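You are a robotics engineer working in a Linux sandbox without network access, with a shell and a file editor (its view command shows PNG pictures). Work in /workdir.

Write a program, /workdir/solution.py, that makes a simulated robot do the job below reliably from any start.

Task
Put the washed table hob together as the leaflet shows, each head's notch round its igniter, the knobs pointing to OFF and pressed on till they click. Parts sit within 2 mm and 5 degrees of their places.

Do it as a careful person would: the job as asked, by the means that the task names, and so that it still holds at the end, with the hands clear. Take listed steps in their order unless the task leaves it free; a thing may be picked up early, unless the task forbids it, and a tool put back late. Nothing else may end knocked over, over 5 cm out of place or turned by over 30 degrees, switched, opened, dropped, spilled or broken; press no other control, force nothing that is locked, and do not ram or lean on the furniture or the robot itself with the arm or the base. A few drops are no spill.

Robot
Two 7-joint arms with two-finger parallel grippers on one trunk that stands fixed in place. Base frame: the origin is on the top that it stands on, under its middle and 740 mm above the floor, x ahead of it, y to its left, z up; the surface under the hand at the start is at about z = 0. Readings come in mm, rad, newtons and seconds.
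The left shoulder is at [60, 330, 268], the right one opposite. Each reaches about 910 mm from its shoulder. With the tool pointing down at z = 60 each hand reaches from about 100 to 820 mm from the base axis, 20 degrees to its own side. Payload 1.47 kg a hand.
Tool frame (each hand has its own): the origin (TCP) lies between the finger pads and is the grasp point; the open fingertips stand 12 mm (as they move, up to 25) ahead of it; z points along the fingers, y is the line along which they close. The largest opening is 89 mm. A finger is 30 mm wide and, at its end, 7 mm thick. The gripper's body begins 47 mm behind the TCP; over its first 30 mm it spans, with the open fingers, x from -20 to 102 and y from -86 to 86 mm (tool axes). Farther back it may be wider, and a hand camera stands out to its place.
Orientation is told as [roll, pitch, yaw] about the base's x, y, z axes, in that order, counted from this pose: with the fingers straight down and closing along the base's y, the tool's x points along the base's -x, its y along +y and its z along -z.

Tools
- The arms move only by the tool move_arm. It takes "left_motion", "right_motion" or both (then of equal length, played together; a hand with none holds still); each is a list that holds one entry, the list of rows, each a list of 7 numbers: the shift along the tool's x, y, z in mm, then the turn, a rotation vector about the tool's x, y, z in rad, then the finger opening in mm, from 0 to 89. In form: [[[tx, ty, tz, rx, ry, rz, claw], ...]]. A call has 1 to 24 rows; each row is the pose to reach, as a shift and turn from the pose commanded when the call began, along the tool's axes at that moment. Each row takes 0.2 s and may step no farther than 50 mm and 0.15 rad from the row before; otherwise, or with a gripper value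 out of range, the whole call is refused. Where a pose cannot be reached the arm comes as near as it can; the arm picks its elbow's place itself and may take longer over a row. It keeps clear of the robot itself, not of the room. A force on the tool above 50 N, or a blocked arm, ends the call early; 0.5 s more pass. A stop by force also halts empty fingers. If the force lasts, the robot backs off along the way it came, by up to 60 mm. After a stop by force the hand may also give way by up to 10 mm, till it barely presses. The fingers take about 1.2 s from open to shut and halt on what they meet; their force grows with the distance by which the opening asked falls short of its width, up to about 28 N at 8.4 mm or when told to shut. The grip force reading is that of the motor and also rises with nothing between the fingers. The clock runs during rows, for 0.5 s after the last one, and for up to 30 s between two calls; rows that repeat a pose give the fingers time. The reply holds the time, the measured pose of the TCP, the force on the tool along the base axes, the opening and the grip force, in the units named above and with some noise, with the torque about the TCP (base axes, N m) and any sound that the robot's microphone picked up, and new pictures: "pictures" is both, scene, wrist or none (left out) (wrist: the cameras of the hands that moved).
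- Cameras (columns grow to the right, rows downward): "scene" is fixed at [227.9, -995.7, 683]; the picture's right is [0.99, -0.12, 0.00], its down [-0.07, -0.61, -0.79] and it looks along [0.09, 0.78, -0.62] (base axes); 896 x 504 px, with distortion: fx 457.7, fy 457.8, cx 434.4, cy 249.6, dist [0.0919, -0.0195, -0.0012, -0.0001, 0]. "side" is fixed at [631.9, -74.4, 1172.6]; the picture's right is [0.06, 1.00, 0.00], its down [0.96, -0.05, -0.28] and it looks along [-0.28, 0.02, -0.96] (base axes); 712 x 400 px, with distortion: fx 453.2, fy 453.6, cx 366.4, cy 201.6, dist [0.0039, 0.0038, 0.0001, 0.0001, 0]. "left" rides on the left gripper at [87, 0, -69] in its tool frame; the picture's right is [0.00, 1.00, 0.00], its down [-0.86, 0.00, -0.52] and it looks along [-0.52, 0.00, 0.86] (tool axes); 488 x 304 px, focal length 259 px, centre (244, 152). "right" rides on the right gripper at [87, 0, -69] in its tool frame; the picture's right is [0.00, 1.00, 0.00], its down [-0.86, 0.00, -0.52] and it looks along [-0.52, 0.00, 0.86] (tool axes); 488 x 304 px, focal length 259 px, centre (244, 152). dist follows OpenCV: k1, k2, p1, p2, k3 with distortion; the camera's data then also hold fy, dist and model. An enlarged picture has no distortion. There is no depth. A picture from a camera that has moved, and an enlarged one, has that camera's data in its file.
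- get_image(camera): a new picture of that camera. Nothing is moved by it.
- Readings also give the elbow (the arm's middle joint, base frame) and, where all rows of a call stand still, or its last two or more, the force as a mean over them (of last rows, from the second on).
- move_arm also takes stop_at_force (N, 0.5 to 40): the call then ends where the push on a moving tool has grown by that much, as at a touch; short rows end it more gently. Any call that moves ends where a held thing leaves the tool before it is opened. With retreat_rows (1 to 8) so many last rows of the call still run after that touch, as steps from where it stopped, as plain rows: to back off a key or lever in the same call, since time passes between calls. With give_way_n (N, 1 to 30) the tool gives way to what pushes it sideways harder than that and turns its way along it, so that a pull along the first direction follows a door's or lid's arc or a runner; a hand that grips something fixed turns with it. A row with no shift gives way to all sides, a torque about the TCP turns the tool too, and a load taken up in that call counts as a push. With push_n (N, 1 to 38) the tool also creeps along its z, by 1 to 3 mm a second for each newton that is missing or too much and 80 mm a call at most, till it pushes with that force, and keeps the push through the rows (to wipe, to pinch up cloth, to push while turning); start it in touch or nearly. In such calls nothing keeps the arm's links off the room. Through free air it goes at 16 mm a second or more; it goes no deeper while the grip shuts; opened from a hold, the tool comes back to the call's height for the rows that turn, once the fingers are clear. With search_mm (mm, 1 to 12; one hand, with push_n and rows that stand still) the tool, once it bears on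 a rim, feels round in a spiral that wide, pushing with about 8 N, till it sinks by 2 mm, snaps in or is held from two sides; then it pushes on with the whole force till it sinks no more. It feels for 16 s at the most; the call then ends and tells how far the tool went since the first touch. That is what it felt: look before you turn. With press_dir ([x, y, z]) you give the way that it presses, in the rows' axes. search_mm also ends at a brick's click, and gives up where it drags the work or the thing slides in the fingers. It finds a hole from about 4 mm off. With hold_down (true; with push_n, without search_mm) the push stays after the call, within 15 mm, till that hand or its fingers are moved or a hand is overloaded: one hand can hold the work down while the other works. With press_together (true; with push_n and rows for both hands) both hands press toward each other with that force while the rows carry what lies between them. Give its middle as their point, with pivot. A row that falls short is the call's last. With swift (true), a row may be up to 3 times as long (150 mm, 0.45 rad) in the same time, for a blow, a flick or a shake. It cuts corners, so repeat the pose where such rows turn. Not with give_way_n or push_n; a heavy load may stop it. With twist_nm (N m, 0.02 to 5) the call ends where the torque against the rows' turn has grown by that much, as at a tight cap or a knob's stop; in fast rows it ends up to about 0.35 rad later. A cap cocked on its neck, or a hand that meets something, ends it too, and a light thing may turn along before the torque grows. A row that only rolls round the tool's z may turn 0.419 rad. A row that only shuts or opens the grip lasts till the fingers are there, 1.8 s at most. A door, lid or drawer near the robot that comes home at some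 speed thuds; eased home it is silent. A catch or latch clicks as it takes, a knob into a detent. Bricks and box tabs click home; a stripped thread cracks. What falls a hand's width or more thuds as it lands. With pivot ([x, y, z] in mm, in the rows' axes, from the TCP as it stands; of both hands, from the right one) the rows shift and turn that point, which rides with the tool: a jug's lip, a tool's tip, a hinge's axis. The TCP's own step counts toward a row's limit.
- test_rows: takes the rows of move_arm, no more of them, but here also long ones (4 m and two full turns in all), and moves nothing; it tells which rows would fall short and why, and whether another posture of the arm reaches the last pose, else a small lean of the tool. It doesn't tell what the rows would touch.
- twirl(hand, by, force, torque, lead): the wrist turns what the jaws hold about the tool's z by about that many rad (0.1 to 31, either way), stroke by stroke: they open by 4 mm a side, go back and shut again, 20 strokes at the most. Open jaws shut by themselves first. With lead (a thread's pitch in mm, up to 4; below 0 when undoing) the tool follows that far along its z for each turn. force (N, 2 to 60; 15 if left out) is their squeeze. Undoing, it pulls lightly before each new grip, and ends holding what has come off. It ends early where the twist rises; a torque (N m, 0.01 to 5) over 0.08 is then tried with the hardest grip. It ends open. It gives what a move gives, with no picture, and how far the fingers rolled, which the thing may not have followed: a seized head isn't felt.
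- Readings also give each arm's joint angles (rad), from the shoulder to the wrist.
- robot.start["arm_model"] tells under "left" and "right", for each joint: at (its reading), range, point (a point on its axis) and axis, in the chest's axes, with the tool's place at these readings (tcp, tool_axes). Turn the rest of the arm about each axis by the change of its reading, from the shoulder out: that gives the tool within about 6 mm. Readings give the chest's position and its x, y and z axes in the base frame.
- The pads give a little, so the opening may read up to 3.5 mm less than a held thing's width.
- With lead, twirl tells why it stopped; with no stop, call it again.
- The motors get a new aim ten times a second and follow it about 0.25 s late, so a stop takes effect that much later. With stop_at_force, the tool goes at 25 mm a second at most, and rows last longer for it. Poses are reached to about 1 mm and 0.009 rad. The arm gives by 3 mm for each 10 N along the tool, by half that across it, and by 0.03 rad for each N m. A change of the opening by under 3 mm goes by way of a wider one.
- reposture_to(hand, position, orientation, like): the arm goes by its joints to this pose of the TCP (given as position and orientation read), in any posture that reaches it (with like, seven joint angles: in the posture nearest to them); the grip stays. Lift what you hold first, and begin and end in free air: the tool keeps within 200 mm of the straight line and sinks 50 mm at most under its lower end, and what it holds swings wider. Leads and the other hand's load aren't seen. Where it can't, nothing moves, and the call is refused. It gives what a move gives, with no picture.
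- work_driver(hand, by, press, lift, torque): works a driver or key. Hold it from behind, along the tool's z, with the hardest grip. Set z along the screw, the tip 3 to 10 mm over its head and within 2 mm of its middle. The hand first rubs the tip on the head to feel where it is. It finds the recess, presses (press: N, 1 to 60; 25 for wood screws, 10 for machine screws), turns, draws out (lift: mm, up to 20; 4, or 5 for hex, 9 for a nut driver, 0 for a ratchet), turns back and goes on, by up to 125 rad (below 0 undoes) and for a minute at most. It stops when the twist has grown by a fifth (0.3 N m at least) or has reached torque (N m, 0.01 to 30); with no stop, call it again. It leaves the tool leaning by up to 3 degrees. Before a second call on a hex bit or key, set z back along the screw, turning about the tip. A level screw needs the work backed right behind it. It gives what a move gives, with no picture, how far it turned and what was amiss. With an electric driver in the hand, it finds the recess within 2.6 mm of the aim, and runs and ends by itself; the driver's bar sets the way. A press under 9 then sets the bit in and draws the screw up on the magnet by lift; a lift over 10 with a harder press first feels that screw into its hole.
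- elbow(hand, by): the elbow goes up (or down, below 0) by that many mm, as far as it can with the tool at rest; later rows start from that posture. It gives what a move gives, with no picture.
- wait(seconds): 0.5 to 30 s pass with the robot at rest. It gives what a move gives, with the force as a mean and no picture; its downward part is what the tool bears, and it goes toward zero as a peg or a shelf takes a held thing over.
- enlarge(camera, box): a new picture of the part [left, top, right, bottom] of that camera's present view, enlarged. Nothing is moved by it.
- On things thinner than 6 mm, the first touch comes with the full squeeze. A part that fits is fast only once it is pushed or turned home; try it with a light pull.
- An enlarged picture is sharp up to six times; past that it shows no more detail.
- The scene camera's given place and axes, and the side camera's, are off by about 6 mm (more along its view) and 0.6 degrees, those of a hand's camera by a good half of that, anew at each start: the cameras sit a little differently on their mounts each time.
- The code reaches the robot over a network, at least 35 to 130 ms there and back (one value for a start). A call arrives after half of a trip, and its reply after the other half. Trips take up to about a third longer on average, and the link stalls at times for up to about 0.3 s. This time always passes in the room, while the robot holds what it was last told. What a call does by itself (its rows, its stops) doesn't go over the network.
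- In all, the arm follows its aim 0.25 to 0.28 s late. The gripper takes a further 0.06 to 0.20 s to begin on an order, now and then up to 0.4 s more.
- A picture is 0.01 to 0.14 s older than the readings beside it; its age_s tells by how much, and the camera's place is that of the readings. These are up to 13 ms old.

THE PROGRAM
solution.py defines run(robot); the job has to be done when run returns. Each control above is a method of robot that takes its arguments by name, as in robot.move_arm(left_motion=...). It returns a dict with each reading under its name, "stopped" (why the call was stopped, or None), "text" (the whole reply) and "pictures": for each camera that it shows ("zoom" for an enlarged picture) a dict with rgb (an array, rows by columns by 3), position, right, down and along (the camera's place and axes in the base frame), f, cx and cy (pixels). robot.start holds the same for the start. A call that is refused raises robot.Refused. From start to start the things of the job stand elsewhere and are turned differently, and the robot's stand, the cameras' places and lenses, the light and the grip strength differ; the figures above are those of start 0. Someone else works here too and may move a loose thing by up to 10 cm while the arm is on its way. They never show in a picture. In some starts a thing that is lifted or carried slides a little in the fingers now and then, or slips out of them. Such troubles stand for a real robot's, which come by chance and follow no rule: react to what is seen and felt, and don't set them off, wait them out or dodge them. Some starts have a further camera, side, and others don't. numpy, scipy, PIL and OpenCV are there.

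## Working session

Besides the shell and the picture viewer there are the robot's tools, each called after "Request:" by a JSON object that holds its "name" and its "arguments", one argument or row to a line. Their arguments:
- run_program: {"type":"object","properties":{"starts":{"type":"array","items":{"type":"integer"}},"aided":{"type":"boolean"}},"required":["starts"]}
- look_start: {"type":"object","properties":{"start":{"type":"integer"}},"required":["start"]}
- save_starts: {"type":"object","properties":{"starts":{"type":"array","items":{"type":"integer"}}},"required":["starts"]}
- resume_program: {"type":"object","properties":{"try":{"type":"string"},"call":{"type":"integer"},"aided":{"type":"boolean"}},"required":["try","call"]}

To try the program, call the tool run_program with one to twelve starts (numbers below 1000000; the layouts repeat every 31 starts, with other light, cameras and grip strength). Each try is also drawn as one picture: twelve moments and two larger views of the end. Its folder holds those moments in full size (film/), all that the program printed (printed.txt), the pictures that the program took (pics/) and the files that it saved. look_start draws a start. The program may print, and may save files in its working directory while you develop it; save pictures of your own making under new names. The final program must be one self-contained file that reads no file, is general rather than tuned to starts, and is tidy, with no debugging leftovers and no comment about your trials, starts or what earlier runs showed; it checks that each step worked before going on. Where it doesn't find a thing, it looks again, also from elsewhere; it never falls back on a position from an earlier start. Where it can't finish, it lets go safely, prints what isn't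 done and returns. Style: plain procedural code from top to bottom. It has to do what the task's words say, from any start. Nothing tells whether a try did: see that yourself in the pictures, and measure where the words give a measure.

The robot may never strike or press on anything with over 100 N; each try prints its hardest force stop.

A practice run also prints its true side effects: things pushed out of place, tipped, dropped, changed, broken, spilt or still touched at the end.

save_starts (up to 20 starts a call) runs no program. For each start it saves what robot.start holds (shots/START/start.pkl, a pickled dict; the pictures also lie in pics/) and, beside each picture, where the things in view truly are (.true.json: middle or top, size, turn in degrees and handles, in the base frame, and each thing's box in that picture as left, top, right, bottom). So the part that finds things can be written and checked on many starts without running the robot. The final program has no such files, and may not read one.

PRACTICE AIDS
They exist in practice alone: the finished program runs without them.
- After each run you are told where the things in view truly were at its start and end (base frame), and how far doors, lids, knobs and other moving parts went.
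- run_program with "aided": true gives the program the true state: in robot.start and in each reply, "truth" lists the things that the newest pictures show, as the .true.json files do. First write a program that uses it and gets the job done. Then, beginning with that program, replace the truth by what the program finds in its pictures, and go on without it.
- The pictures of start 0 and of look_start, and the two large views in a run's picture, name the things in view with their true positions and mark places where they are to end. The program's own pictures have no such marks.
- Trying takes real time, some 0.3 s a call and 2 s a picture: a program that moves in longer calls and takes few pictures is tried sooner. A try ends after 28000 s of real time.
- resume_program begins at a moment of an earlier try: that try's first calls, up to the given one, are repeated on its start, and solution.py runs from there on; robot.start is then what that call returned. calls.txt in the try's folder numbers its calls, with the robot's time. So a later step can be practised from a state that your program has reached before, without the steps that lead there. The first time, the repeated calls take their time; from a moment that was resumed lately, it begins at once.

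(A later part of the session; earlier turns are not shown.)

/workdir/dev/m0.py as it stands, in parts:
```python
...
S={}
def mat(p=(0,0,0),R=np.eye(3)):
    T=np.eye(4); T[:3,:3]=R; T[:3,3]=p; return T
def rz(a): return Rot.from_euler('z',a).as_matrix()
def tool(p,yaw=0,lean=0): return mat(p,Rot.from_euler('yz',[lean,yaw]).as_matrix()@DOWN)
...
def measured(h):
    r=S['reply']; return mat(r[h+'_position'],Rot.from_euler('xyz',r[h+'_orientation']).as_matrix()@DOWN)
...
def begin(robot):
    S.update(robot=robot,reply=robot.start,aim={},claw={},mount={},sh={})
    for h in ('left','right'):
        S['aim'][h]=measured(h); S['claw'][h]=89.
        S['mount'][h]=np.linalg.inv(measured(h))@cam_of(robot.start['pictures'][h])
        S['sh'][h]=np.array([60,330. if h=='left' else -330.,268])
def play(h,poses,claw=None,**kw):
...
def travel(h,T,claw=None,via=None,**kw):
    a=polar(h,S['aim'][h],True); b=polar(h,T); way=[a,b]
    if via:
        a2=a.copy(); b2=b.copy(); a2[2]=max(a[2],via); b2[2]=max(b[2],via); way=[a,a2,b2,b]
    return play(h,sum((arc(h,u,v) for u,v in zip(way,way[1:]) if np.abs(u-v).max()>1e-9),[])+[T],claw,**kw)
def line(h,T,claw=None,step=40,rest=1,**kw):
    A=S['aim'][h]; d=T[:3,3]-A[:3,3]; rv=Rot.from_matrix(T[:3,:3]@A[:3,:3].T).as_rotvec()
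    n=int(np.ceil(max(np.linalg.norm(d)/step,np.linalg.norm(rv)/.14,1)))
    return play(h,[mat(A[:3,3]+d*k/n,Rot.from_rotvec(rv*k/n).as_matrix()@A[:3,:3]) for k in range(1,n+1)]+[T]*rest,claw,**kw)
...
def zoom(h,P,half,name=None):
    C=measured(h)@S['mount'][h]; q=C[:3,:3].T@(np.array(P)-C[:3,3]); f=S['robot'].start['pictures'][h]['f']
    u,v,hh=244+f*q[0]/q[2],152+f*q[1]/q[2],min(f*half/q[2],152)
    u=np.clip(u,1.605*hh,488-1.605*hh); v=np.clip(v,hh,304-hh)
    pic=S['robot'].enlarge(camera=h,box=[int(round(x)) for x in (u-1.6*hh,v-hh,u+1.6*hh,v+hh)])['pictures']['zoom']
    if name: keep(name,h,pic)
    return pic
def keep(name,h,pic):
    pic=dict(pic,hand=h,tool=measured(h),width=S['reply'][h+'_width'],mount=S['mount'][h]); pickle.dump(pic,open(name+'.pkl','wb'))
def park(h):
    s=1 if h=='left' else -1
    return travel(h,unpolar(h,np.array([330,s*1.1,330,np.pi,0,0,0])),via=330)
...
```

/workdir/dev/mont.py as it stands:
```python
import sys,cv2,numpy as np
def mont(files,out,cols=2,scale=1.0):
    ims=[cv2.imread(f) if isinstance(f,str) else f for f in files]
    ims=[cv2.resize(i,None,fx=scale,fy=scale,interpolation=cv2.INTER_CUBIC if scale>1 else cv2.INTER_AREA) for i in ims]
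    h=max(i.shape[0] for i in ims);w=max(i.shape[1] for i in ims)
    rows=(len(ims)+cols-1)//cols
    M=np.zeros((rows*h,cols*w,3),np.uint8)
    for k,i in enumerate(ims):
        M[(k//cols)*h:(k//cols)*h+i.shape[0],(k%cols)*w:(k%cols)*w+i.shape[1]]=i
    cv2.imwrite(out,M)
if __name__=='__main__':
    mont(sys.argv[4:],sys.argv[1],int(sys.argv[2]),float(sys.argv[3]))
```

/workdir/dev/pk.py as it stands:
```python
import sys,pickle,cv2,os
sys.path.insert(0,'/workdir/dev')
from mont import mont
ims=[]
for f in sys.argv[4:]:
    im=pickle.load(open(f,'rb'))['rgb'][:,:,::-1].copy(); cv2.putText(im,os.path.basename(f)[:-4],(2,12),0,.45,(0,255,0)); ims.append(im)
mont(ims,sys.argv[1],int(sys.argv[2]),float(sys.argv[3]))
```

View /workdir/view/a.png

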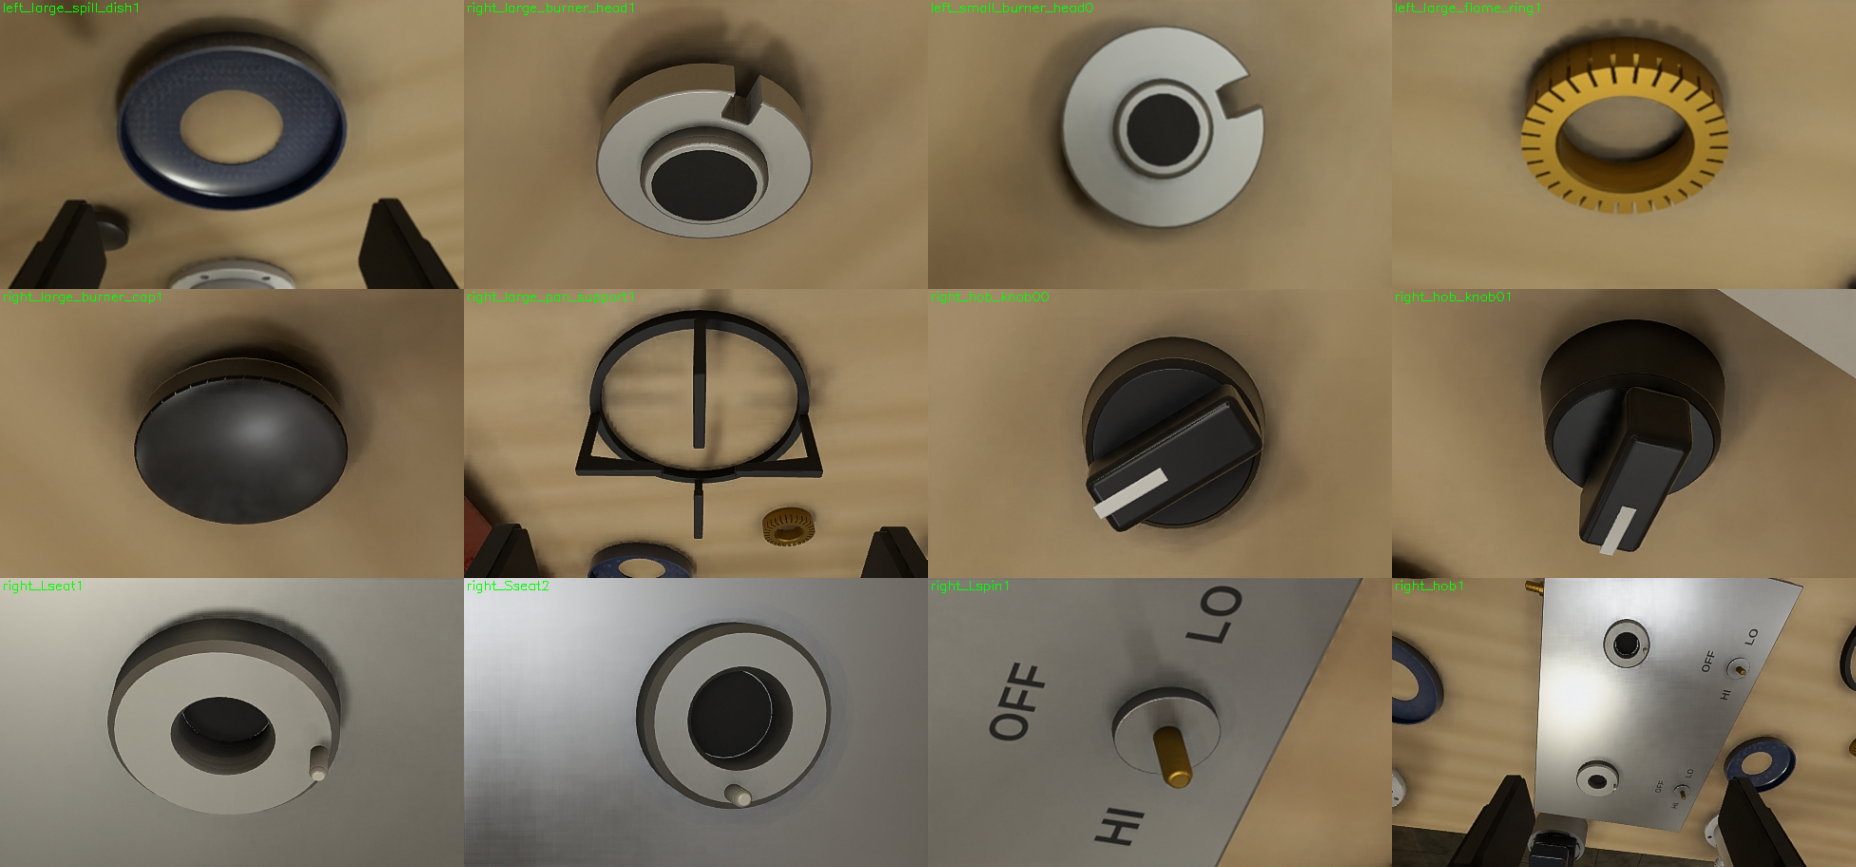

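```bash
cd /workdir && cat > dev/probe1.py <<'EOF'
def tip(w): return 12+np.sqrt(54.67**2-(w/2-9.5)**2)-42
def show(tag,h):
    r=S['reply']; M=measured(h); A=S['aim'][h]
    print(tag,'t',r['time_s'],'pos',M[:3,3].round(1),'err',(M[:3,3]-A[:3,3]).round(1),'rot',np.degrees(Rot.from_matrix(M[:3,:3]@A[:3,:3].T).as_rotvec()).round(2),'F',r[h+'_wrist_force'],'T',r[h+'_wrist_torque'],'w',r[h+'_width'],r[h+'_grip_force'],'stop',r['stopped'])
    ex={k:v for k,v in r.items() if k not in S['robot'].start and k not in('text','pictures','stopped')}
    if ex: print('   extra',ex)
def settle(h,T,claw=None):
    for k in range(2):
        e=measured(h)[:3,3]-S['aim'][h][:3,3]
        if np.linalg.norm(e)<.8: break
        S['aim'][h]=mat(measured(h)[:3,3],S['aim'][h][:3,:3]); line(h,T,claw)
def run(robot):
    begin(robot)
    for h in('left','right'): park(h)
    H=mat([275.44+.6,-83.96-.2,0],rz(np.radians(-1.82)))
    seat={'L':H@mat([-85,30,0]),'S':H@mat([92,30,0])}; spin={'L':H@mat([-85,-87,0]),'S':H@mat([92,-87,0])}
    jobs=[('Ldish','left',256,232,0,seat['L'],62,58.2+1,4.5,4,26),('Sdish','right',210,-299,0,seat['S'],62,49.2+1,4.5,4,26),
     ('Lhead','right',220,-599,-81,seat['L'],64,0,10.5,55,75),('Shead','left',428,359,-144,seat['S'],64,0,10.5,44,64),
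     ('Lring','left',327,387,0,seat['L'],83,0,2,54,74),('Sring','right',273.5,-444,0,seat['S'],83,0,2,43,63),
     ('Lcap','right',524,-576,0,seat['L'],89,0,7,55.5,76),('Scap','left',214,364,0,seat['S'],89,0,7,45,65),
     ('Lsup','right',415.5,-389.6,-54,seat['L'],62,0,45.5,38,58),('Ssup','left',441.5,185.4,-117,seat['S'],62,0,45.5,38,58),
     ('knobR','right',613.5,-527.8,232,spin['L'],64.5,0,15.5,11.5,35)]
    last=None
    for name,h,x,y,yaw,goal,z,off,zt,w,op in jobs:
        if last and last!=h: park(last)
        last=h
        P=mat([x,y,0],rz(np.radians(yaw))); Q=goal@mat([0,0,z])
        if 'head' in name: Q=Q@mat(R=rz(-np.pi/2))
        if 'knob' in name: Q=Q@mat(R=rz(np.pi/2))
        sh=S['sh'][h]; az=lambda T:np.arctan2(T[1,3]-sh[1],T[0,3]-sh[0]); ya=lambda T:np.arctan2(T[1,0],T[0,0])
        if name[1:] in('dish','ring','cap'):
            P=mat(P[:3,3],rz(az(P)+np.pi)); Q=mat(Q[:3,3],rz(az(Q)+np.pi)); g=0
        else:
            gs=np.arange(4)*np.pi/2 if 'sup' in name else np.arange(2)*np.pi
            g=min(gs,key=lambda g:max(abs((ya(T)+g-az(T))%TAU-np.pi) for T in(P,Q)))
        G=mat(R=rz(g))@tool([0,off*(1 if h=='right' else -1),zt+tip(w)])
        up=lambda T,d:mat([0,0,d])@T
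        travel(h,up(P@G,80),op,via=220); settle(h,up(P@G,80)); show(name+' hover',h)
        zoom(h,P[:3,3]+[0,0,10],70 if name[1:] in('dish','sup') else 36,name+'_0hover')
        line(h,P@G,step=25,stop_at_force=8); show(' down',h)
        play(h,[S['aim'][h]],0); show(' grip',h)
        keep(name+'_1grip',h,robot.get_image(camera=h)['pictures'][h])
        line(h,up(P@G,60),step=20,rest=3); show(' lifted',h)
        travel(h,up(Q@G,32),via=220+(40 if 'sup' in name or 'knob' in name else 0)); settle(h,up(Q@G,32)); show(' over',h)
        keep(name+'_2over',h,robot.get_image(camera=h)['pictures'][h])
        zoom(h,Q[:3,3]+[0,0,42],60 if name[1:] in('dish','sup') else 32,name+'_3overz')
        line(h,up(Q@G,-3),step=3,stop_at_force=6); show(' set',h); print('   dz',(measured(h)[2,3]-(Q@G)[2,3]).round(2)); print(S['reply']['text'][:300])
        if 'knob' in name:
            S['reply']=robot.move_arm(**{h+'_motion':[[[0,0,0,0,0,0,0]]*10]},push_n=30); print(S['reply']['text']); S['aim'][h]=measured(h); show(' pressed',h); print('   dz',(measured(h)[2,3]-(Q@G)[2,3]).round(2))
        keep(name+'_4set',h,robot.get_image(camera=h)['pictures'][h])
        play(h,[S['aim'][h]],min(op,w+14)); show(' open',h)
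        line(h,up(S['aim'][h],70)); show(' up',h)
        zoom(h,Q[:3,3]+[0,0,10],70 if name[1:] in('dish','sup') else 36,name+'_5done')
    park(last)
EOF
cat dev/m0.py dev/probe1.py > solution.py
```

```text
(no output)
```

Request:
{"name": "run_program", "arguments": {
  "starts": [0]
}}

```text
start 0: the program ran to its end; ended at 330 s after 194 calls; force stops 0; side effects: none; picture: runs/010_start0/film.png
truly, at the start (base frame, mm): table hob body middle [277.0, -73.0, 40.0], turned -2.0 degrees; large spill dish middle [256.0, 232.0, 8.0], turned 64.0 degrees; large burner head middle [220.0, -599.0, 12.0], turned 9.0 degrees; large flame ring middle [327.0, 387.0, 6.0], turned 126.0 degrees; large burner cap middle [524.0, -576.0, 8.0], turned 88.0 degrees; large pan support middle [416.0, -390.0, 28.0], turned -54.0 degrees; small spill dish middle [210.0, -299.0, 8.0], turned 7.0 degrees; small burner head middle [428.0, 359.0, 12.0], turned -54.0 degrees; small flame ring middle [274.0, -444.0, 6.0], turned 66.0 degrees; small burner cap middle [214.0, 364.0, 8.0], turned 88.0 degrees; small pan support middle [442.0, 185.0, 28.0], turned -117.0 degrees; hob knob middle [675.0, 128.0, 14.0], turned -32.0 degrees; hob knob middle [614.0, -528.0, 14.0], turned 142.0 degrees; table hob leaflet middle [657.0, -225.0, 133.0], turned -82.0 degrees
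truly, at the end (base frame, mm): table hob body middle [277.0, -73.0, 40.0], turned -2.0 degrees; large spill dish middle [193.0, -51.0, 70.0], turned 20.0 degrees; large burner head middle [192.0, -52.0, 75.0], turned 1.0 degrees; large flame ring middle [192.0, -51.0, 88.0], turned 43.0 degrees; large burner cap middle [191.0, -51.0, 96.0], turned -179.0 degrees; large pan support middle [422.0, -397.0, 28.0], turned -53.0 degrees; small spill dish middle [210.0, -299.0, 8.0], turned 7.0 degrees; small burner head middle [370.0, -57.0, 75.0], turned 2.0 degrees; small flame ring middle [370.0, -57.0, 88.0], turned 140.0 degrees; small burner cap middle [214.0, 364.0, 8.0], turned 88.0 degrees; small pan support middle [370.0, -57.0, 90.0], turned -2.0 degrees; hob knob middle [675.0, 128.0, 14.0], turned -32.0 degrees; hob knob middle [189.0, -169.0, 79.0], turned -2.0 degrees
4, -3.2] T [-0.05, 0.06, -0.02] w 11.9 27.8 stop stopped in row 12 (right hand): the force on the tool changed by as much as was asked; the commanded pose now lies on the row's line, as far along as the tool got
   extra {"right joints allow a turn about the tool's z of": [4.189, -3.316], 'heard': 'snap', 'stopped in row 12 (right hand)': "the force on the tool changed by as much as was asked; the commanded pose now lies on the row's line, as far along as the tool got"}
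   dz 0.86
time_s: 318.6
left_position: [209.3, 623.8, 328.9]
left_orientation: [0.004, -0.002, -2.04]
left_wrist_force: [-0.4, -1.0, 0.0]
left_wrist_torque: [0.01, -0.01, 0.02]
left_width: 52.4
left_grip_force: 0.2
left_joint angles: [0.661, -1.351, -0.78, 2.112, -0.897, 2.073, 1.005]
left_elbow: [-135.1, 529
time_s: 321.2
left_position: [209.2, 623.8, 328.9]
left_orientation: [0.003, -0.002, -2.038]
left_wrist_force: [-1.1, -0.1, -0.6]
left_mean force: [-0.14, 0.0, -0.1]
left_wrist_torque: [-0.02, 0.01, 0.01]
left_width: 52.4
left_grip_force: 0.1
left_joint angles: [0.661, -1.351, -0.78, 2.112, -0.897, 2.073, 1.005]
left_elbow: [-135.1, 529.2, 369.1]
right_position: [188.8, -168.2, 105.2]
right_orientation: [-0.001, 0.0, -1.604]
right_wrist_force: [-5.7, -6.8, 29.3]
right_mean force: [-5.37, -6.48, 26.83]
right_wrist_torque: [-0.15, 0.11, 0.02]
right_width: 11.9
right_grip_force: 28.2
right_joint angles: [1.984, -1.682, -1.129, 2.964, -1.15, 1.756, 0.283]
right_elbow: [223.9, -580.6, 257.2]
right joints allow a turn about the tool's z of: [4.014, -3.316]
chest position: [0.1, 0.1, 268.0]
chest axes: [[1.0, 0.0, 0.0002], [0.0, 1.0, -0.0002], [-0.0002, 0.0002, 1.0]]
 pressed t 321.2 pos [ 188.8 -168.2  105.2] err [0. 0. 0.] rot [0. 0. 0.] F [-5.7, -6.8, 29.3] T [-0.15, 0.11, 0.02] w 11.9 28.2 stop None
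   extra {'left_mean force': [-0.14, 0.0, -0.1], 'right_mean force': [-5.37, -6.48, 26.83], "right joints allow a turn about the tool's z of": [4.014, -3.316]}
   dz 0.66
 open t 323.2 pos [ 188.8 -168.1  105.2] err [0.  0.1 0. ] rot [0. 0. 0.] F [0.4, 0.0, 0.1] T [0.03, 0.0, -0.01] w 26.0 0.1 stop None
   extra {'left_mean force': [-0.31, 0.02, 0.0], 'right_mean force': [-0.17, 0.11, 0.34], "right joints allow a turn about the tool's z of": [4.189, -3.316]}
resync None [ -0.7  -0.3 -10.5]
 up t 324.4 pos [ 188.1 -168.5  164.7] err [0. 0. 0.] rot [0. 0. 0.] F [0.6, 0.2, 0.0] T [0.0, 0.03, 0.01] w 26.0 0.0 stop None
   extra {"right joints allow a turn about the tool's z of": [4.189, -3.491]}
```

```bash
cd /workdir && grep -v -E "^(left_|right_|time_s|chest|right joints|left joints)" runs/010_start0/printed.txt | grep -v "extra {\"[a-z]* joints allow a turn about the tool's z of\": \[[-0-9., ]*\]}" | sed -e 's/the force on the tool changed by as much as was asked; the commanded pose now lies on the row.s line, as far along as the tool got/FORCE/g' -e "s/\"[a-z]* joints allow a turn about the tool's z of\": \[[-0-9., ]*\]//" -e "s/'[a-z]*_mean force': \[[-0-9., ]*\],*//g" | grep -v "extra {[ ,]*}" | cut -c1-200
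```

```text
Ldish hover t 20.2 pos [282.9 284.9 108.3] err [ 0.4 -0.1 -0.4] rot [-0.05  0.03  0.06] F [1.2, 0.5, -0.9] T [0.03, -0.04, 0.02] w 25.7 0.0 stop None
 down t 24.2 pos [283.6 285.5  28.5] err [ 1.1  0.5 -0.2] rot [-0.05  0.03  0.06] F [0.5, 0.4, -0.5] T [-0.01, 0.0, -0.01] w 25.7 0.0 stop None
 grip t 25.6 pos [283.5 285.5  28.5] err [ 1.   0.5 -0.2] rot [-0.05  0.03 -0.05] F [-0.3, 0.0, 0.8] T [0.03, -0.02, -0.03] w 4.6 26.5 stop None
 lifted t 27.4 pos [283.5 285.   89.4] err [1.  0.  0.7] rot [0.   0.   0.06] F [0.6, -0.3, -1.4] T [0.05, -0.04, -0.02] w 4.8 26.3 stop None
 over t 31.2 pos [248.5 -31.9 122.3] err [ 0.5  0.2 -0.4] rot [-0.11 -0.04 -0.  ] F [0.3, -0.1, -0.9] T [0.02, -0.04, 0.01] w 4.8 26.6 stop None
resync stopped in row 13 (left hand): FORCE [0.7 0.2 2.8]
 set t 34.6 pos [248.7 -31.9  90.5] err [0. 0. 0.] rot [0. 0. 0.] F [-0.9, 0.3, -0.3] T [0.01, 0.0, 0.06] w 4.8 26.4 stop stopped in row 13 (left hand): FORCE
   extra {, 'stopped in row 13 (left hand)': "FORCE"}
   dz -0.15
 open t 35.8 pos [248.7 -31.8  90.4] err [ 0.   0.1 -0.1] rot [0. 0. 0.] F [0.5, 0.2, -0.4] T [-0.01, -0.04, -0.03] w 18.2 0.0 stop None
 up t 37.0 pos [248.3 -31.8 160.7] err [-0.4  0.1  0.2] rot [-0.11 -0.04 -0.  ] F [0.3, 0.5, -0.9] T [0.0, 0.01, 0.0] w 18.2 0.1 stop None
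resync None [ 2.8 -0.4 -1.6]
Sdish hover t 50.3 pos [ 219.9 -348.4  108.5] err [-0.3 -0.2 -0.2] rot [ 0.16 -0.2   0.22] F [0.6, 0.4, 0.7] T [0.0, 0.03, 0.0] w 25.8 0.0 stop None
resync None [ 1.5 -0.  38.7]
 down t 52.8 pos [ 221.7 -348.2   67.4] err [0. 0. 0.] rot [0. 0. 0.] F [0.9, -0.2, -0.2] T [-0.01, -0.01, 0.0] w 25.8 0.1 stop None
   extra {'right hand out of reach, approached as far as the arm can': 'row 3 (row 3: joint 2, 4 at its end (1 is at the shoulder); short by 18.0 mm and 0.0 rad)', }
 grip t 54.1 pos [ 221.6 -348.2   67.4] err [-0.1  0.   0. ] rot [0. 0. 0.] F [0.2, -0.2, -0.5] T [-0.02, 0.01, 0.03] w 0.0 21.9 stop None
 lifted t 55.8 pos [ 220.1 -348.3   88.3] err [-0.1 -0.1 -0.4] rot [ 0.11  0.32 -0.3 ] F [0.1, -0.3, 0.0] T [0.03, -0.02, 0.01] w 0.0 22.7 stop None
resync None [ 1.7 -1.3 -1.6]
 over t 59.5 pos [403.9 -96.  121.1] err [0. 0. 0.] rot [0. 0. 0.] F [0.2, -0.6, 0.2] T [0.01, 0.01, -0.02] w 0.0 22.5 stop None
 set t 62.8 pos [401.8 -94.3  87.9] err [-0.4  0.4  0.2] rot [ 0.26  0.23 -0.05] F [0.5, 1.1, 0.3] T [-0.02, 0.0, 0.0] w 0.0 22.3 stop None
   dz -2.75
 open t 64.3 pos [401.7 -94.3  87.9] err [-0.5  0.4  0.2] rot [ 0.26  0.23 -0.05] F [-0.3, -0.9, 0.2] T [-0.03, -0.01, -0.01] w 18.1 0.0 stop None
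 up t 65.4 pos [401.5 -94.9 159. ] err [-0.7 -0.2  1.3] rot [ 0.33  0.14 -0.05] F [-0.5, 1.0, 0.0] T [0.01, 0.01, 0.0] w 18.1 0.1 stop None
Lhead hover t 71.5 pos [ 220.  -598.9  112.4] err [0.  0.1 0.3] rot [0.21 0.15 0.12] F [0.5, 1.0, 0.4] T [-0.02, 0.02, -0.04] w 75.5 0.1 stop None
 down t 75.5 pos [ 219.8 -597.9   32.9] err [-0.2  1.1  0.8] rot [0.21 0.15 0.12] F [-0.7, 0.3, -0.3] T [0.01, 0.0, 0.01] w 75.5 0.0 stop None
 grip t 77.4 pos [ 219.9 -597.7   32.8] err [-0.1  1.3  0.7] rot [0.21 0.15 0.12] F [0.2, 0.2, -0.2] T [-0.01, 0.01, 0.02] w 56.3 27.1 stop None
 lifted t 79.4 pos [ 220.2 -598.3   91.7] err [ 0.2  0.7 -0.4] rot [0.26 0.16 0.12] F [0.3, 0.5, -1.0] T [0.03, -0.01, 0.0] w 56.3 27.4 stop None
resync None [0.6 0.6 2.5]
 over t 84.2 pos [192.6 -50.9 130.6] err [0. 0. 0.] rot [0. 0. 0.] F [-0.2, 0.2, -1.8] T [0.03, -0.01, -0.01] w 56.3 26.9 stop None
resync stopped in row 14 (right hand): FORCE [0.4 0.7 3.4]
 set t 87.6 pos [192.4 -50.8  96.5] err [0. 0. 0.] rot [0. 0. 0.] F [1.1, 0.3, -0.1] T [0.02, 0.01, -0.03] w 56.3 26.8 stop stopped in row 14 (right hand): FORCE
   extra {, 'stopped in row 14 (right hand)': "FORCE"}
   dz 0.38
 open t 88.8 pos [192.3 -50.9  96.4] err [-0.1 -0.1 -0.1] rot [0. 0. 0.] F [0.0, -0.2, -0.2] T [0.02, 0.0, 0.02] w 69.1 0.0 stop None
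 up t 90.0 pos [192.8 -50.6 167. ] err [0.4 0.2 0.5] rot [0. 0. 0.] F [-0.1, 0.2, 0.0] T [-0.01, -0.05, 0.0] w 69.1 0.0 stop None
Shead hover t 99.0 pos [427.6 358.7 113.9] err [-0.4 -0.3  0.2] rot [ 0.35 -0.1  -0.21] F [0.6, 0.0, -0.3] T [0.0, 0.0, -0.03] w 63.8 0.1 stop None
 down t 103.1 pos [427.5 359.8  32.9] err [-0.5  0.8 -0.8] rot [ 0.32 -0.05 -0.21] F [0.4, 0.4, 0.2] T [0.0, 0.02, -0.02] w 63.8 0.0 stop None
 grip t 105.0 pos [427.6 359.8  33.2] err [-0.4  0.8 -0.5] rot [ 0.35 -0.1  -0.21] F [-0.2, 0.2, -0.5] T [-0.01, 0.0, -0.02] w 45.0 27.5 stop None
 lifted t 107.0 pos [426.7 359.8  93.8] err [-1.3  0.8  0.1] rot [ 0.35 -0.1  -0.21] F [0.0, -0.6, -0.4] T [0.01, 0.02, -0.01] w 45.0 27.5 stop None
resync None [-2.8  0.8 -2.7]
 over t 111.0 pos [366.1 -56.3 127. ] err [0. 0. 0.] rot [0. 0. 0.] F [-0.4, -0.4, 0.1] T [0.01, -0.01, 0.0] w 45.0 27.4 stop None
resync stopped in row 11 (left hand): FORCE [ 0.2 -0.3  7.4]
 set t 113.8 pos [369.1 -57.4 102.1] err [0. 0. 0.] rot [0. 0. 0.] F [-0.8, 0.9, 0.5] T [0.0, 0.03, -0.02] w 45.0 27.3 stop stopped in row 11 (left hand): FORCE
   extra {, 'stopped in row 11 (left hand)': "FORCE"}
   dz 4.38
 open t 115.1 pos [368.1 -57.3 101.9] err [-1.   0.1 -0.2] rot [0. 0. 0.] F [-0.6, 0.7, 0.5] T [-0.01, 0.01, 0.0] w 58.5 0.0 stop None
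 up t 116.3 pos [369.4 -57.2 173. ] err [0.3 0.2 0.9] rot [-0.16  0.35  0.12] F [0.4, 0.0, -0.1] T [0.03, -0.04, 0.0] w 58.5 0.1 stop None
Lring hover t 121.7 pos [327.1 386.4 103.9] err [ 0.1 -0.6  0.1] rot [-0.04  0.17  0.36] F [-0.4, 0.6, -0.6] T [-0.01, 0.0, 0.01] w 73.6 0.0 stop None
 down t 125.7 pos [326.4 385.9  23.3] err [-0.6 -1.1 -0.5] rot [-0.04  0.17  0.36] F [0.2, 0.1, -0.1] T [0.0, 0.0, -0.01] w 73.6 0.2 stop None
 grip t 127.6 pos [326.4 386.   23.4] err [-0.6 -1.  -0.4] rot [-0.04  0.17  0.36] F [-0.3, -0.7, -0.5] T [0.08, 0.0, 0.02] w 53.9 26.9 stop None
 lifted t 129.4 pos [325.7 386.2  82.5] err [-1.3 -0.8 -1.3] rot [-0.06  0.28  0.36] F [0.1, -0.6, -1.8] T [0.03, 0.02, 0.0] w 53.9 27.4 stop None
resync None [ 1.8 -1.8  0.7]
 over t 134.0 pos [193.8 -53.3 139.5] err [0. 0. 0.] rot [0. 0. 0.] F [0.3, -0.3, -1.2] T [-0.02, -0.03, -0.01] w 53.9 27.7 stop None
 set t 137.3 pos [192.  -50.7 105.4] err [-0.   0.8  1.6] rot [-0.06  0.16 -0.06] F [-1.3, -1.0, 2.3] T [0.03, -0.07, 0.02] w 53.9 27.6 stop None
   dz -1.39
 open t 138.6 pos [191.7 -50.3 103.7] err [-0.3  1.2 -0.1] rot [ 0.09  0.09 -0.06] F [-0.9, -0.3, 0.0] T [0.0, 0.0, -0.03] w 68.3 0.1 stop None
 up t 139.8 pos [192.  -51.2 173.2] err [-0.   0.3 -0.6] rot [-0.02  0.05 -0.06] F [-0.2, 0.4, -0.5] T [0.01, -0.02, 0.01] w 68.3 0.1 stop None
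Sring hover t 150.8 pos [ 273.7 -444.   105.3] err [ 0.2  0.  -0. ] rot [ 0.15 -0.08 -0.01] F [-0.6, -0.5, -0.6] T [0.0, 0.01, -0.01] w 62.7 0.1 stop None
 down t 154.8 pos [ 274.1 -443.    26.2] err [0.6 1.  0.9] rot [ 0.25 -0.13 -0.01] F [0.5, 0.4, 0.8] T [0.01, 0.01, 0.05] w 62.7 0.1 stop None
 grip t 156.7 pos [ 274.1 -443.    26.1] err [0.6 1.  0.8] rot [ 0.15 -0.08 -0.01] F [0.5, -0.5, 0.7] T [-0.02, 0.01, -0.02] w 43.0 27.2 stop None
 lifted t 158.8 pos [ 273.  -444.2   85.7] err [-0.5 -0.2  0.4] rot [ 0.15 -0.08 -0.01] F [0.1, 0.8, -0.4] T [-0.03, 0.0, -0.02] w 43.0 27.9 stop None
 over t 164.9 pos [369.5 -56.8 140.7] err [0.6 0.3 0.4] rot [ 0.27 -0.3   0.06] F [-0.1, 1.5, -1.7] T [0.0, 0.0, 0.05] w 42.4 26.5 stop None
resync stopped in row 13 (right hand): FORCE [0.8 0.2 2.7]
 set t 168.3 pos [369.7 -56.9 108. ] err [0. 0. 0.] rot [0. 0. 0.] F [0.6, -0.7, 0.0] T [-0.01, -0.01, 0.04] w 42.4 26.8 stop stopped in row 13 (right hand): FORCE
   extra {, 'stopped in row 13 (right hand)': "FORCE"}
   dz -0.34
 open t 169.5 pos [369.7 -56.9 108. ] err [0. 0. 0.] rot [0. 0. 0.] F [1.2, 0.1, 0.5] T [0.01, -0.02, -0.01] w 56.6 0.1 stop None
 up t 170.7 pos [369.7 -57.  177.4] err [ 0.  -0.1 -0.6] rot [ 0.08 -0.09 -0.11] F [0.5, 0.8, -0.7] T [0.04, 0.01, 0.01] w 56.6 0.0 stop None
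Lcap hover t 176.3 pos [ 524.  -575.8  109.3] err [0.  0.2 0.8] rot [ 0.1  -0.18 -0.06] F [0.5, 0.2, 0.1] T [0.03, 0.0, 0.01] w 76.3 0.0 stop None
 down t 180.4 pos [ 524.4 -575.    29. ] err [0.4 1.  0.5] rot [ 0.1  -0.18 -0.18] F [-0.3, 0.5, 0.0] T [-0.02, -0.02, 0.0] w 76.3 0.0 stop None
 grip t 182.5 pos [ 524.4 -575.    29.1] err [0.4 1.  0.6] rot [ 0.1  -0.18 -0.18] F [-0.3, 0.0, 0.2] T [-0.02, 0.02, 0.01] w 55.3 27.4 stop None
 lifted t 184.3 pos [ 523.8 -574.9   89.5] err [-0.2  1.1  1. ] rot [ 0.1  -0.18 -0.18] F [0.5, 0.9, -1.7] T [-0.03, 0.01, -0.01] w 55.3 27.7 stop None
 over t 192.6 pos [192.1 -51.8 149.6] err [ 0.1 -0.3  0.1] rot [ 0.1  -0.05  0.08] F [0.4, -0.7, -1.4] T [-0.01, 0.0, -0.02] w 55.3 27.5 stop None
resync stopped in row 13 (right hand): FORCE [ 0.9 -0.1  2.8]
 set t 196.0 pos [192.9 -51.6 117.3] err [0. 0. 0.] rot [0. 0. 0.] F [0.3, 0.3, 1.1] T [-0.01, 0.09, 0.0] w 55.3 27.3 stop stopped in row 13 (right hand): FORCE
   extra {, 'stopped in row 13 (right hand)': "FORCE"}
   dz -0.23
 open t 197.3 pos [192.9 -51.6 117.2] err [ 0.   0.  -0.1] rot [0. 0. 0.] F [-0.1, -0.8, -0.2] T [0.01, 0.0, 0.0] w 69.7 0.1 stop None
 up t 198.5 pos [191.8 -51.2 187.5] err [-1.1  0.4  0.2] rot [0. 0. 0.] F [-0.3, -1.0, 0.5] T [0.0, 0.0, 0.02] w 69.7 0.1 stop None
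Scap hover t 207.7 pos [214.2 363.5 109.9] err [ 0.2 -0.5 -0.2] rot [0.07 0.19 0.13] F [-1.1, -0.4, -0.2] T [0.02, -0.05, -0.04] w 65.4 0.0 stop None
resync None [ 1.3  0.7 39.4]
 down t 210.1 pos [215.3 364.7  69.5] err [0. 0. 0.] rot [0. 0. 0.] F [0.0, 0.5, 0.5] T [-0.03, -0.01, -0.02] w 65.4 0.1 stop None
   extra {'left hand out of reach, approached as far as the arm can': 'row 3 (row 3: joint 2, 4 at its end (1 is at the shoulder); short by 21.0 mm and 0.0 rad)', }
 grip t 211.7 pos [215.2 364.5  69.3] err [-0.1 -0.2 -0.2] rot [-0.02  0.35  0.11] F [0.1, 0.0, -0.8] T [0.0, 0.0, -0.03] w 0.0 21.0 stop None
 lifted t 213.3 pos [213.9 364.2  90. ] err [-0.1  0.2 -0.1] rot [0.02 0.42 0.13] F [0.9, 0.4, -0.5] T [-0.02, -0.01, 0.0] w 0.0 21.3 stop None
 over t 219.0 pos [369.3 -57.  151.2] err [0.4 0.1 0.1] rot [ 0.15  0.27 -0.08] F [-0.5, -0.6, -0.3] T [0.01, -0.01, -0.01] w 0.0 20.7 stop None
resync stopped in row 13 (left hand): FORCE [ 1.8 -0.5  2.3]
 set t 222.4 pos [370.7 -57.6 118.4] err [0. 0. 0.] rot [0. 0. 0.] F [-0.6, 0.5, 1.0] T [0.0, -0.03, 0.0] w 0.0 21.0 stop stopped in row 13 (left hand): FORCE
   extra {, 'stopped in row 13 (left hand)': "FORCE"}
   dz -0.7
 open t 224.1 pos [370.3 -58.  118. ] err [-0.4 -0.4 -0.4] rot [-0.04 -0.04 -0.11] F [-0.4, 0.9, -0.1] T [0.02, -0.01, 0.04] w 59.0 0.0 stop None
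 up t 225.2 pos [370.7 -57.8 187.9] err [ 0.  -0.2 -0.5] rot [-0.04 -0.04 -0.11] F [0.1, 0.3, 0.6] T [-0.02, 0.0, 0.01] w 59.0 0.1 stop None
resync None [-0.1  1.   2.4]
Lsup hover t 235.6 pos [ 415.4 -388.6  151.7] err [0. 0. 0.] rot [0. 0. 0.] F [0.1, 0.1, 0.1] T [0.01, -0.02, 0.01] w 57.5 0.1 stop None
 down t 239.7 pos [ 415.5 -390.4   69.6] err [ 0.  -0.8  0.3] rot [-0.03 -0.16  0.13] F [0.3, 0.5, 0.9] T [0.02, -0.03, 0.01] w 57.5 0.1 stop None
 grip t 241.6 pos [ 415.6 -390.2   69.8] err [ 0.1 -0.6  0.5] rot [ 0.04 -0.25  0.13] F [0.2, 0.3, 0.8] T [0.0, 0.01, 0.0] w 38.2 26.7 stop None
resync stopped in row 6 (right hand): the held thing left the tool; the commanded pose is now the measured one [ 0.2 -0.7  0.7]
 lifted t 244.1 pos [ 415.7 -390.3  130. ] err [0. 0. 0.] rot [0. 0. 0.] F [-0.2, -1.1, 0.1] T [0.02, 0.03, -0.01] w 0.1 23.3 stop stopped in row 6 (right hand): the held thing left the tool; the comm
   extra {  , 'stopped in row 6 (right hand)': 'the held thing left the tool; the commanded pose is now the measured one'}
 over t 249.2 pos [191.8 -51.5 163. ] err [-0.2 -0.  -0.3] rot [-0.11  0.    0.03] F [0.3, 0.0, -0.7] T [0.01, 0.0, 0.0] w 0.1 22.6 stop None
 set t 252.5 pos [192.3 -51.4 127.5] err [ 0.3  0.1 -0.8] rot [-0.11  0.    0.03] F [0.4, -0.1, -0.6] T [0.0, 0.03, 0.0] w 0.1 22.4 stop None
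   dz -3.84
 open t 254.4 pos [191.8 -51.9 127.4] err [-0.2 -0.4 -0.9] rot [ 0.    0.   -0.08] F [0.3, -0.3, 0.7] T [0.03, 0.01, 0.0] w 51.9 0.2 stop None
 up t 255.5 pos [192.3 -50.8 197.2] err [ 0.3  0.7 -1.1] rot [-0.   -0.11  0.03] F [-0.1, -0.3, 0.4] T [-0.01, -0.01, -0.02] w 51.9 0.1 stop None
Ssup hover t 268.2 pos [441.7 185.3 149.6] err [ 0.2 -0.1  0.3] rot [ 0.23  0.07 -0.32] F [-0.9, 0.3, -0.4] T [0.05, 0.02, -0.01] w 58.1 0.0 stop None
 down t 272.3 pos [441.8 185.5  69.3] err [ 0.3  0.1 -0. ] rot [ 0.23  0.07 -0.32] F [0.1, -0.1, 0.5] T [-0.02, 0.01, 0.01] w 58.1 0.0 stop None
 grip t 273.7 pos [441.9 185.4  69.5] err [0.4 0.  0.2] rot [ 0.21  0.02 -0.32] F [0.7, -0.2, 0.5] T [0.02, 0.0, -0.03] w 38.2 28.1 stop None
 lifted t 275.5 pos [442.1 186.1 129.4] err [0.6 0.7 0.1] rot [ 0.05  0.1  -0.32] F [0.1, 1.1, -1.9] T [0.02, 0.01, 0.03] w 38.2 28.3 stop None
 over t 281.7 pos [369.1 -57.3 163.7] err [ 0.2 -0.2  0.4] rot [ 0.01  0.23 -0.39] F [0.0, -0.6, -2.6] T [0.03, 0.0, -0.02] w 38.2 28.0 stop None
resync stopped in row 13 (left hand): FORCE [ 0.7 -0.   3. ]
 set t 285.2 pos [369.6 -57.1 131.3] err [0. 0. 0.] rot [0. 0. 0.] F [-0.2, 0.7, -2.3] T [-0.04, -0.02, 0.0] w 38.2 28.3 stop stopped in row 13 (left hand): FORCE
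   extra {, 'stopped in row 13 (left hand)': "FORCE"}
   dz -0.04
 open t 286.4 pos [369.8 -57.4 131.3] err [ 0.2 -0.3  0. ] rot [0. 0. 0.] F [-0.3, 0.1, 0.6] T [0.01, -0.01, 0.01] w 52.4 0.1 stop None
 up t 287.7 pos [369.1 -56.6 200.6] err [-0.5  0.5 -0.7] rot [-0.   -0.11  0.  ] F [-0.5, -0.4, -0.2] T [0.02, 0.0, 0.01] w 52.4 0.0 stop None
resync None [-1.6  3.8  0.6]
knobR hover t 297.9 pos [ 611.9 -524.   120.6] err [0. 0. 0.] rot [0. 0. 0.] F [-0.4, -0.2, 0.5] T [-0.02, 0.02, -0.03] w 34.3 0.2 stop None
 down t 301.9 pos [ 613.  -527.6   39.5] err [-0.5  0.2 -0.5] rot [ 0.14 -0.11 -0.2 ] F [0.6, -0.5, -0.1] T [0.03, 0.0, 0.0] w 34.3 0.1 stop None
 grip t 303.3 pos [ 613.  -527.5   40.3] err [-0.5  0.3  0.3] rot [ 0.14 -0.11 -0.2 ] F [-0.1, -0.5, 0.0] T [0.03, 0.02, -0.01] w 11.9 28.0 stop None
 lifted t 305.4 pos [ 613.5 -527.7  100.8] err [0.  0.1 0.8] rot [ 0.11  0.14 -0.09] F [-0.1, -0.6, 0.0] T [0.01, 0.0, 0.01] w 11.9 27.9 stop None
 over t 315.5 pos [ 188.5 -167.7  136.3] err [ 0.2  0.7 -0.2] rot [-0.06 -0.11  0.03] F [-0.3, -0.1, 0.0] T [-0.02, 0.01, 0.04] w 11.9 27.5 stop None
resync stopped in row 12 (right hand): FORCE [0.3 0.2 3.9]
 set t 318.6 pos [ 188.6 -168.2  105.4] err [0. 0. 0.] rot [0. 0. 0.] F [0.0, 1.4, -3.2] T [-0.05, 0.06, -0.02] w 11.9 27.8 stop stopped in row 12 (right hand): FORCE
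   extra {, 'heard': 'snap', 'stopped in row 12 (right hand)': "FORCE"}
   dz 0.86
 pressed t 321.2 pos [ 188.8 -168.2  105.2] err [0. 0. 0.] rot [0. 0. 0.] F [-5.7, -6.8, 29.3] T [-0.15, 0.11, 0.02] w 11.9 28.2 stop None
   dz 0.66
 open t 323.2 pos [ 188.8 -168.1  105.2] err [0.  0.1 0. ] rot [0. 0. 0.] F [0.4, 0.0, 0.1] T [0.03, 0.0, -0.01] w 26.0 0.1 stop None
resync None [ -0.7  -0.3 -10.5]
 up t 324.4 pos [ 188.1 -168.5  164.7] err [0. 0. 0.] rot [0. 0. 0.] F [0.6, 0.2, 0.0] T [0.0, 0.03, 0.01] w 26.0 0.0 stop None
```

View /workdir/runs/010_start0/film.png

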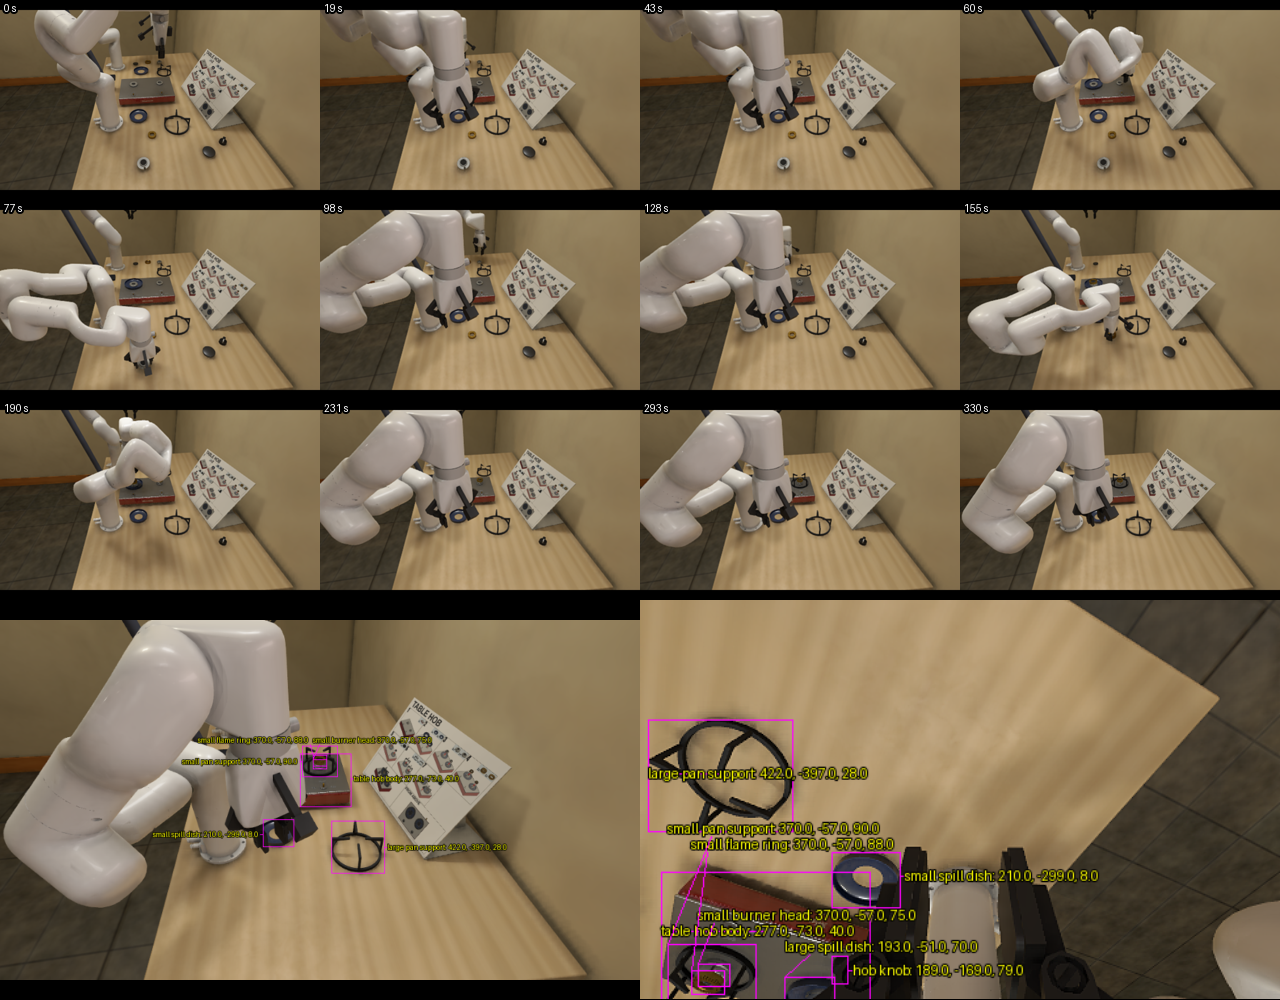

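```bash
cd /workdir && R=runs/010_start0; F=""; for n in Ldish Lhead Lring Lcap Ssup knobR; do F="$F $R/${n}_0hover.pkl $R/${n}_2over.pkl $R/${n}_3overz.pkl $R/${n}_5done.pkl"; done; python3 dev/pk.py view/a.png 4 0.9 $F
```

```text
(no output)
```

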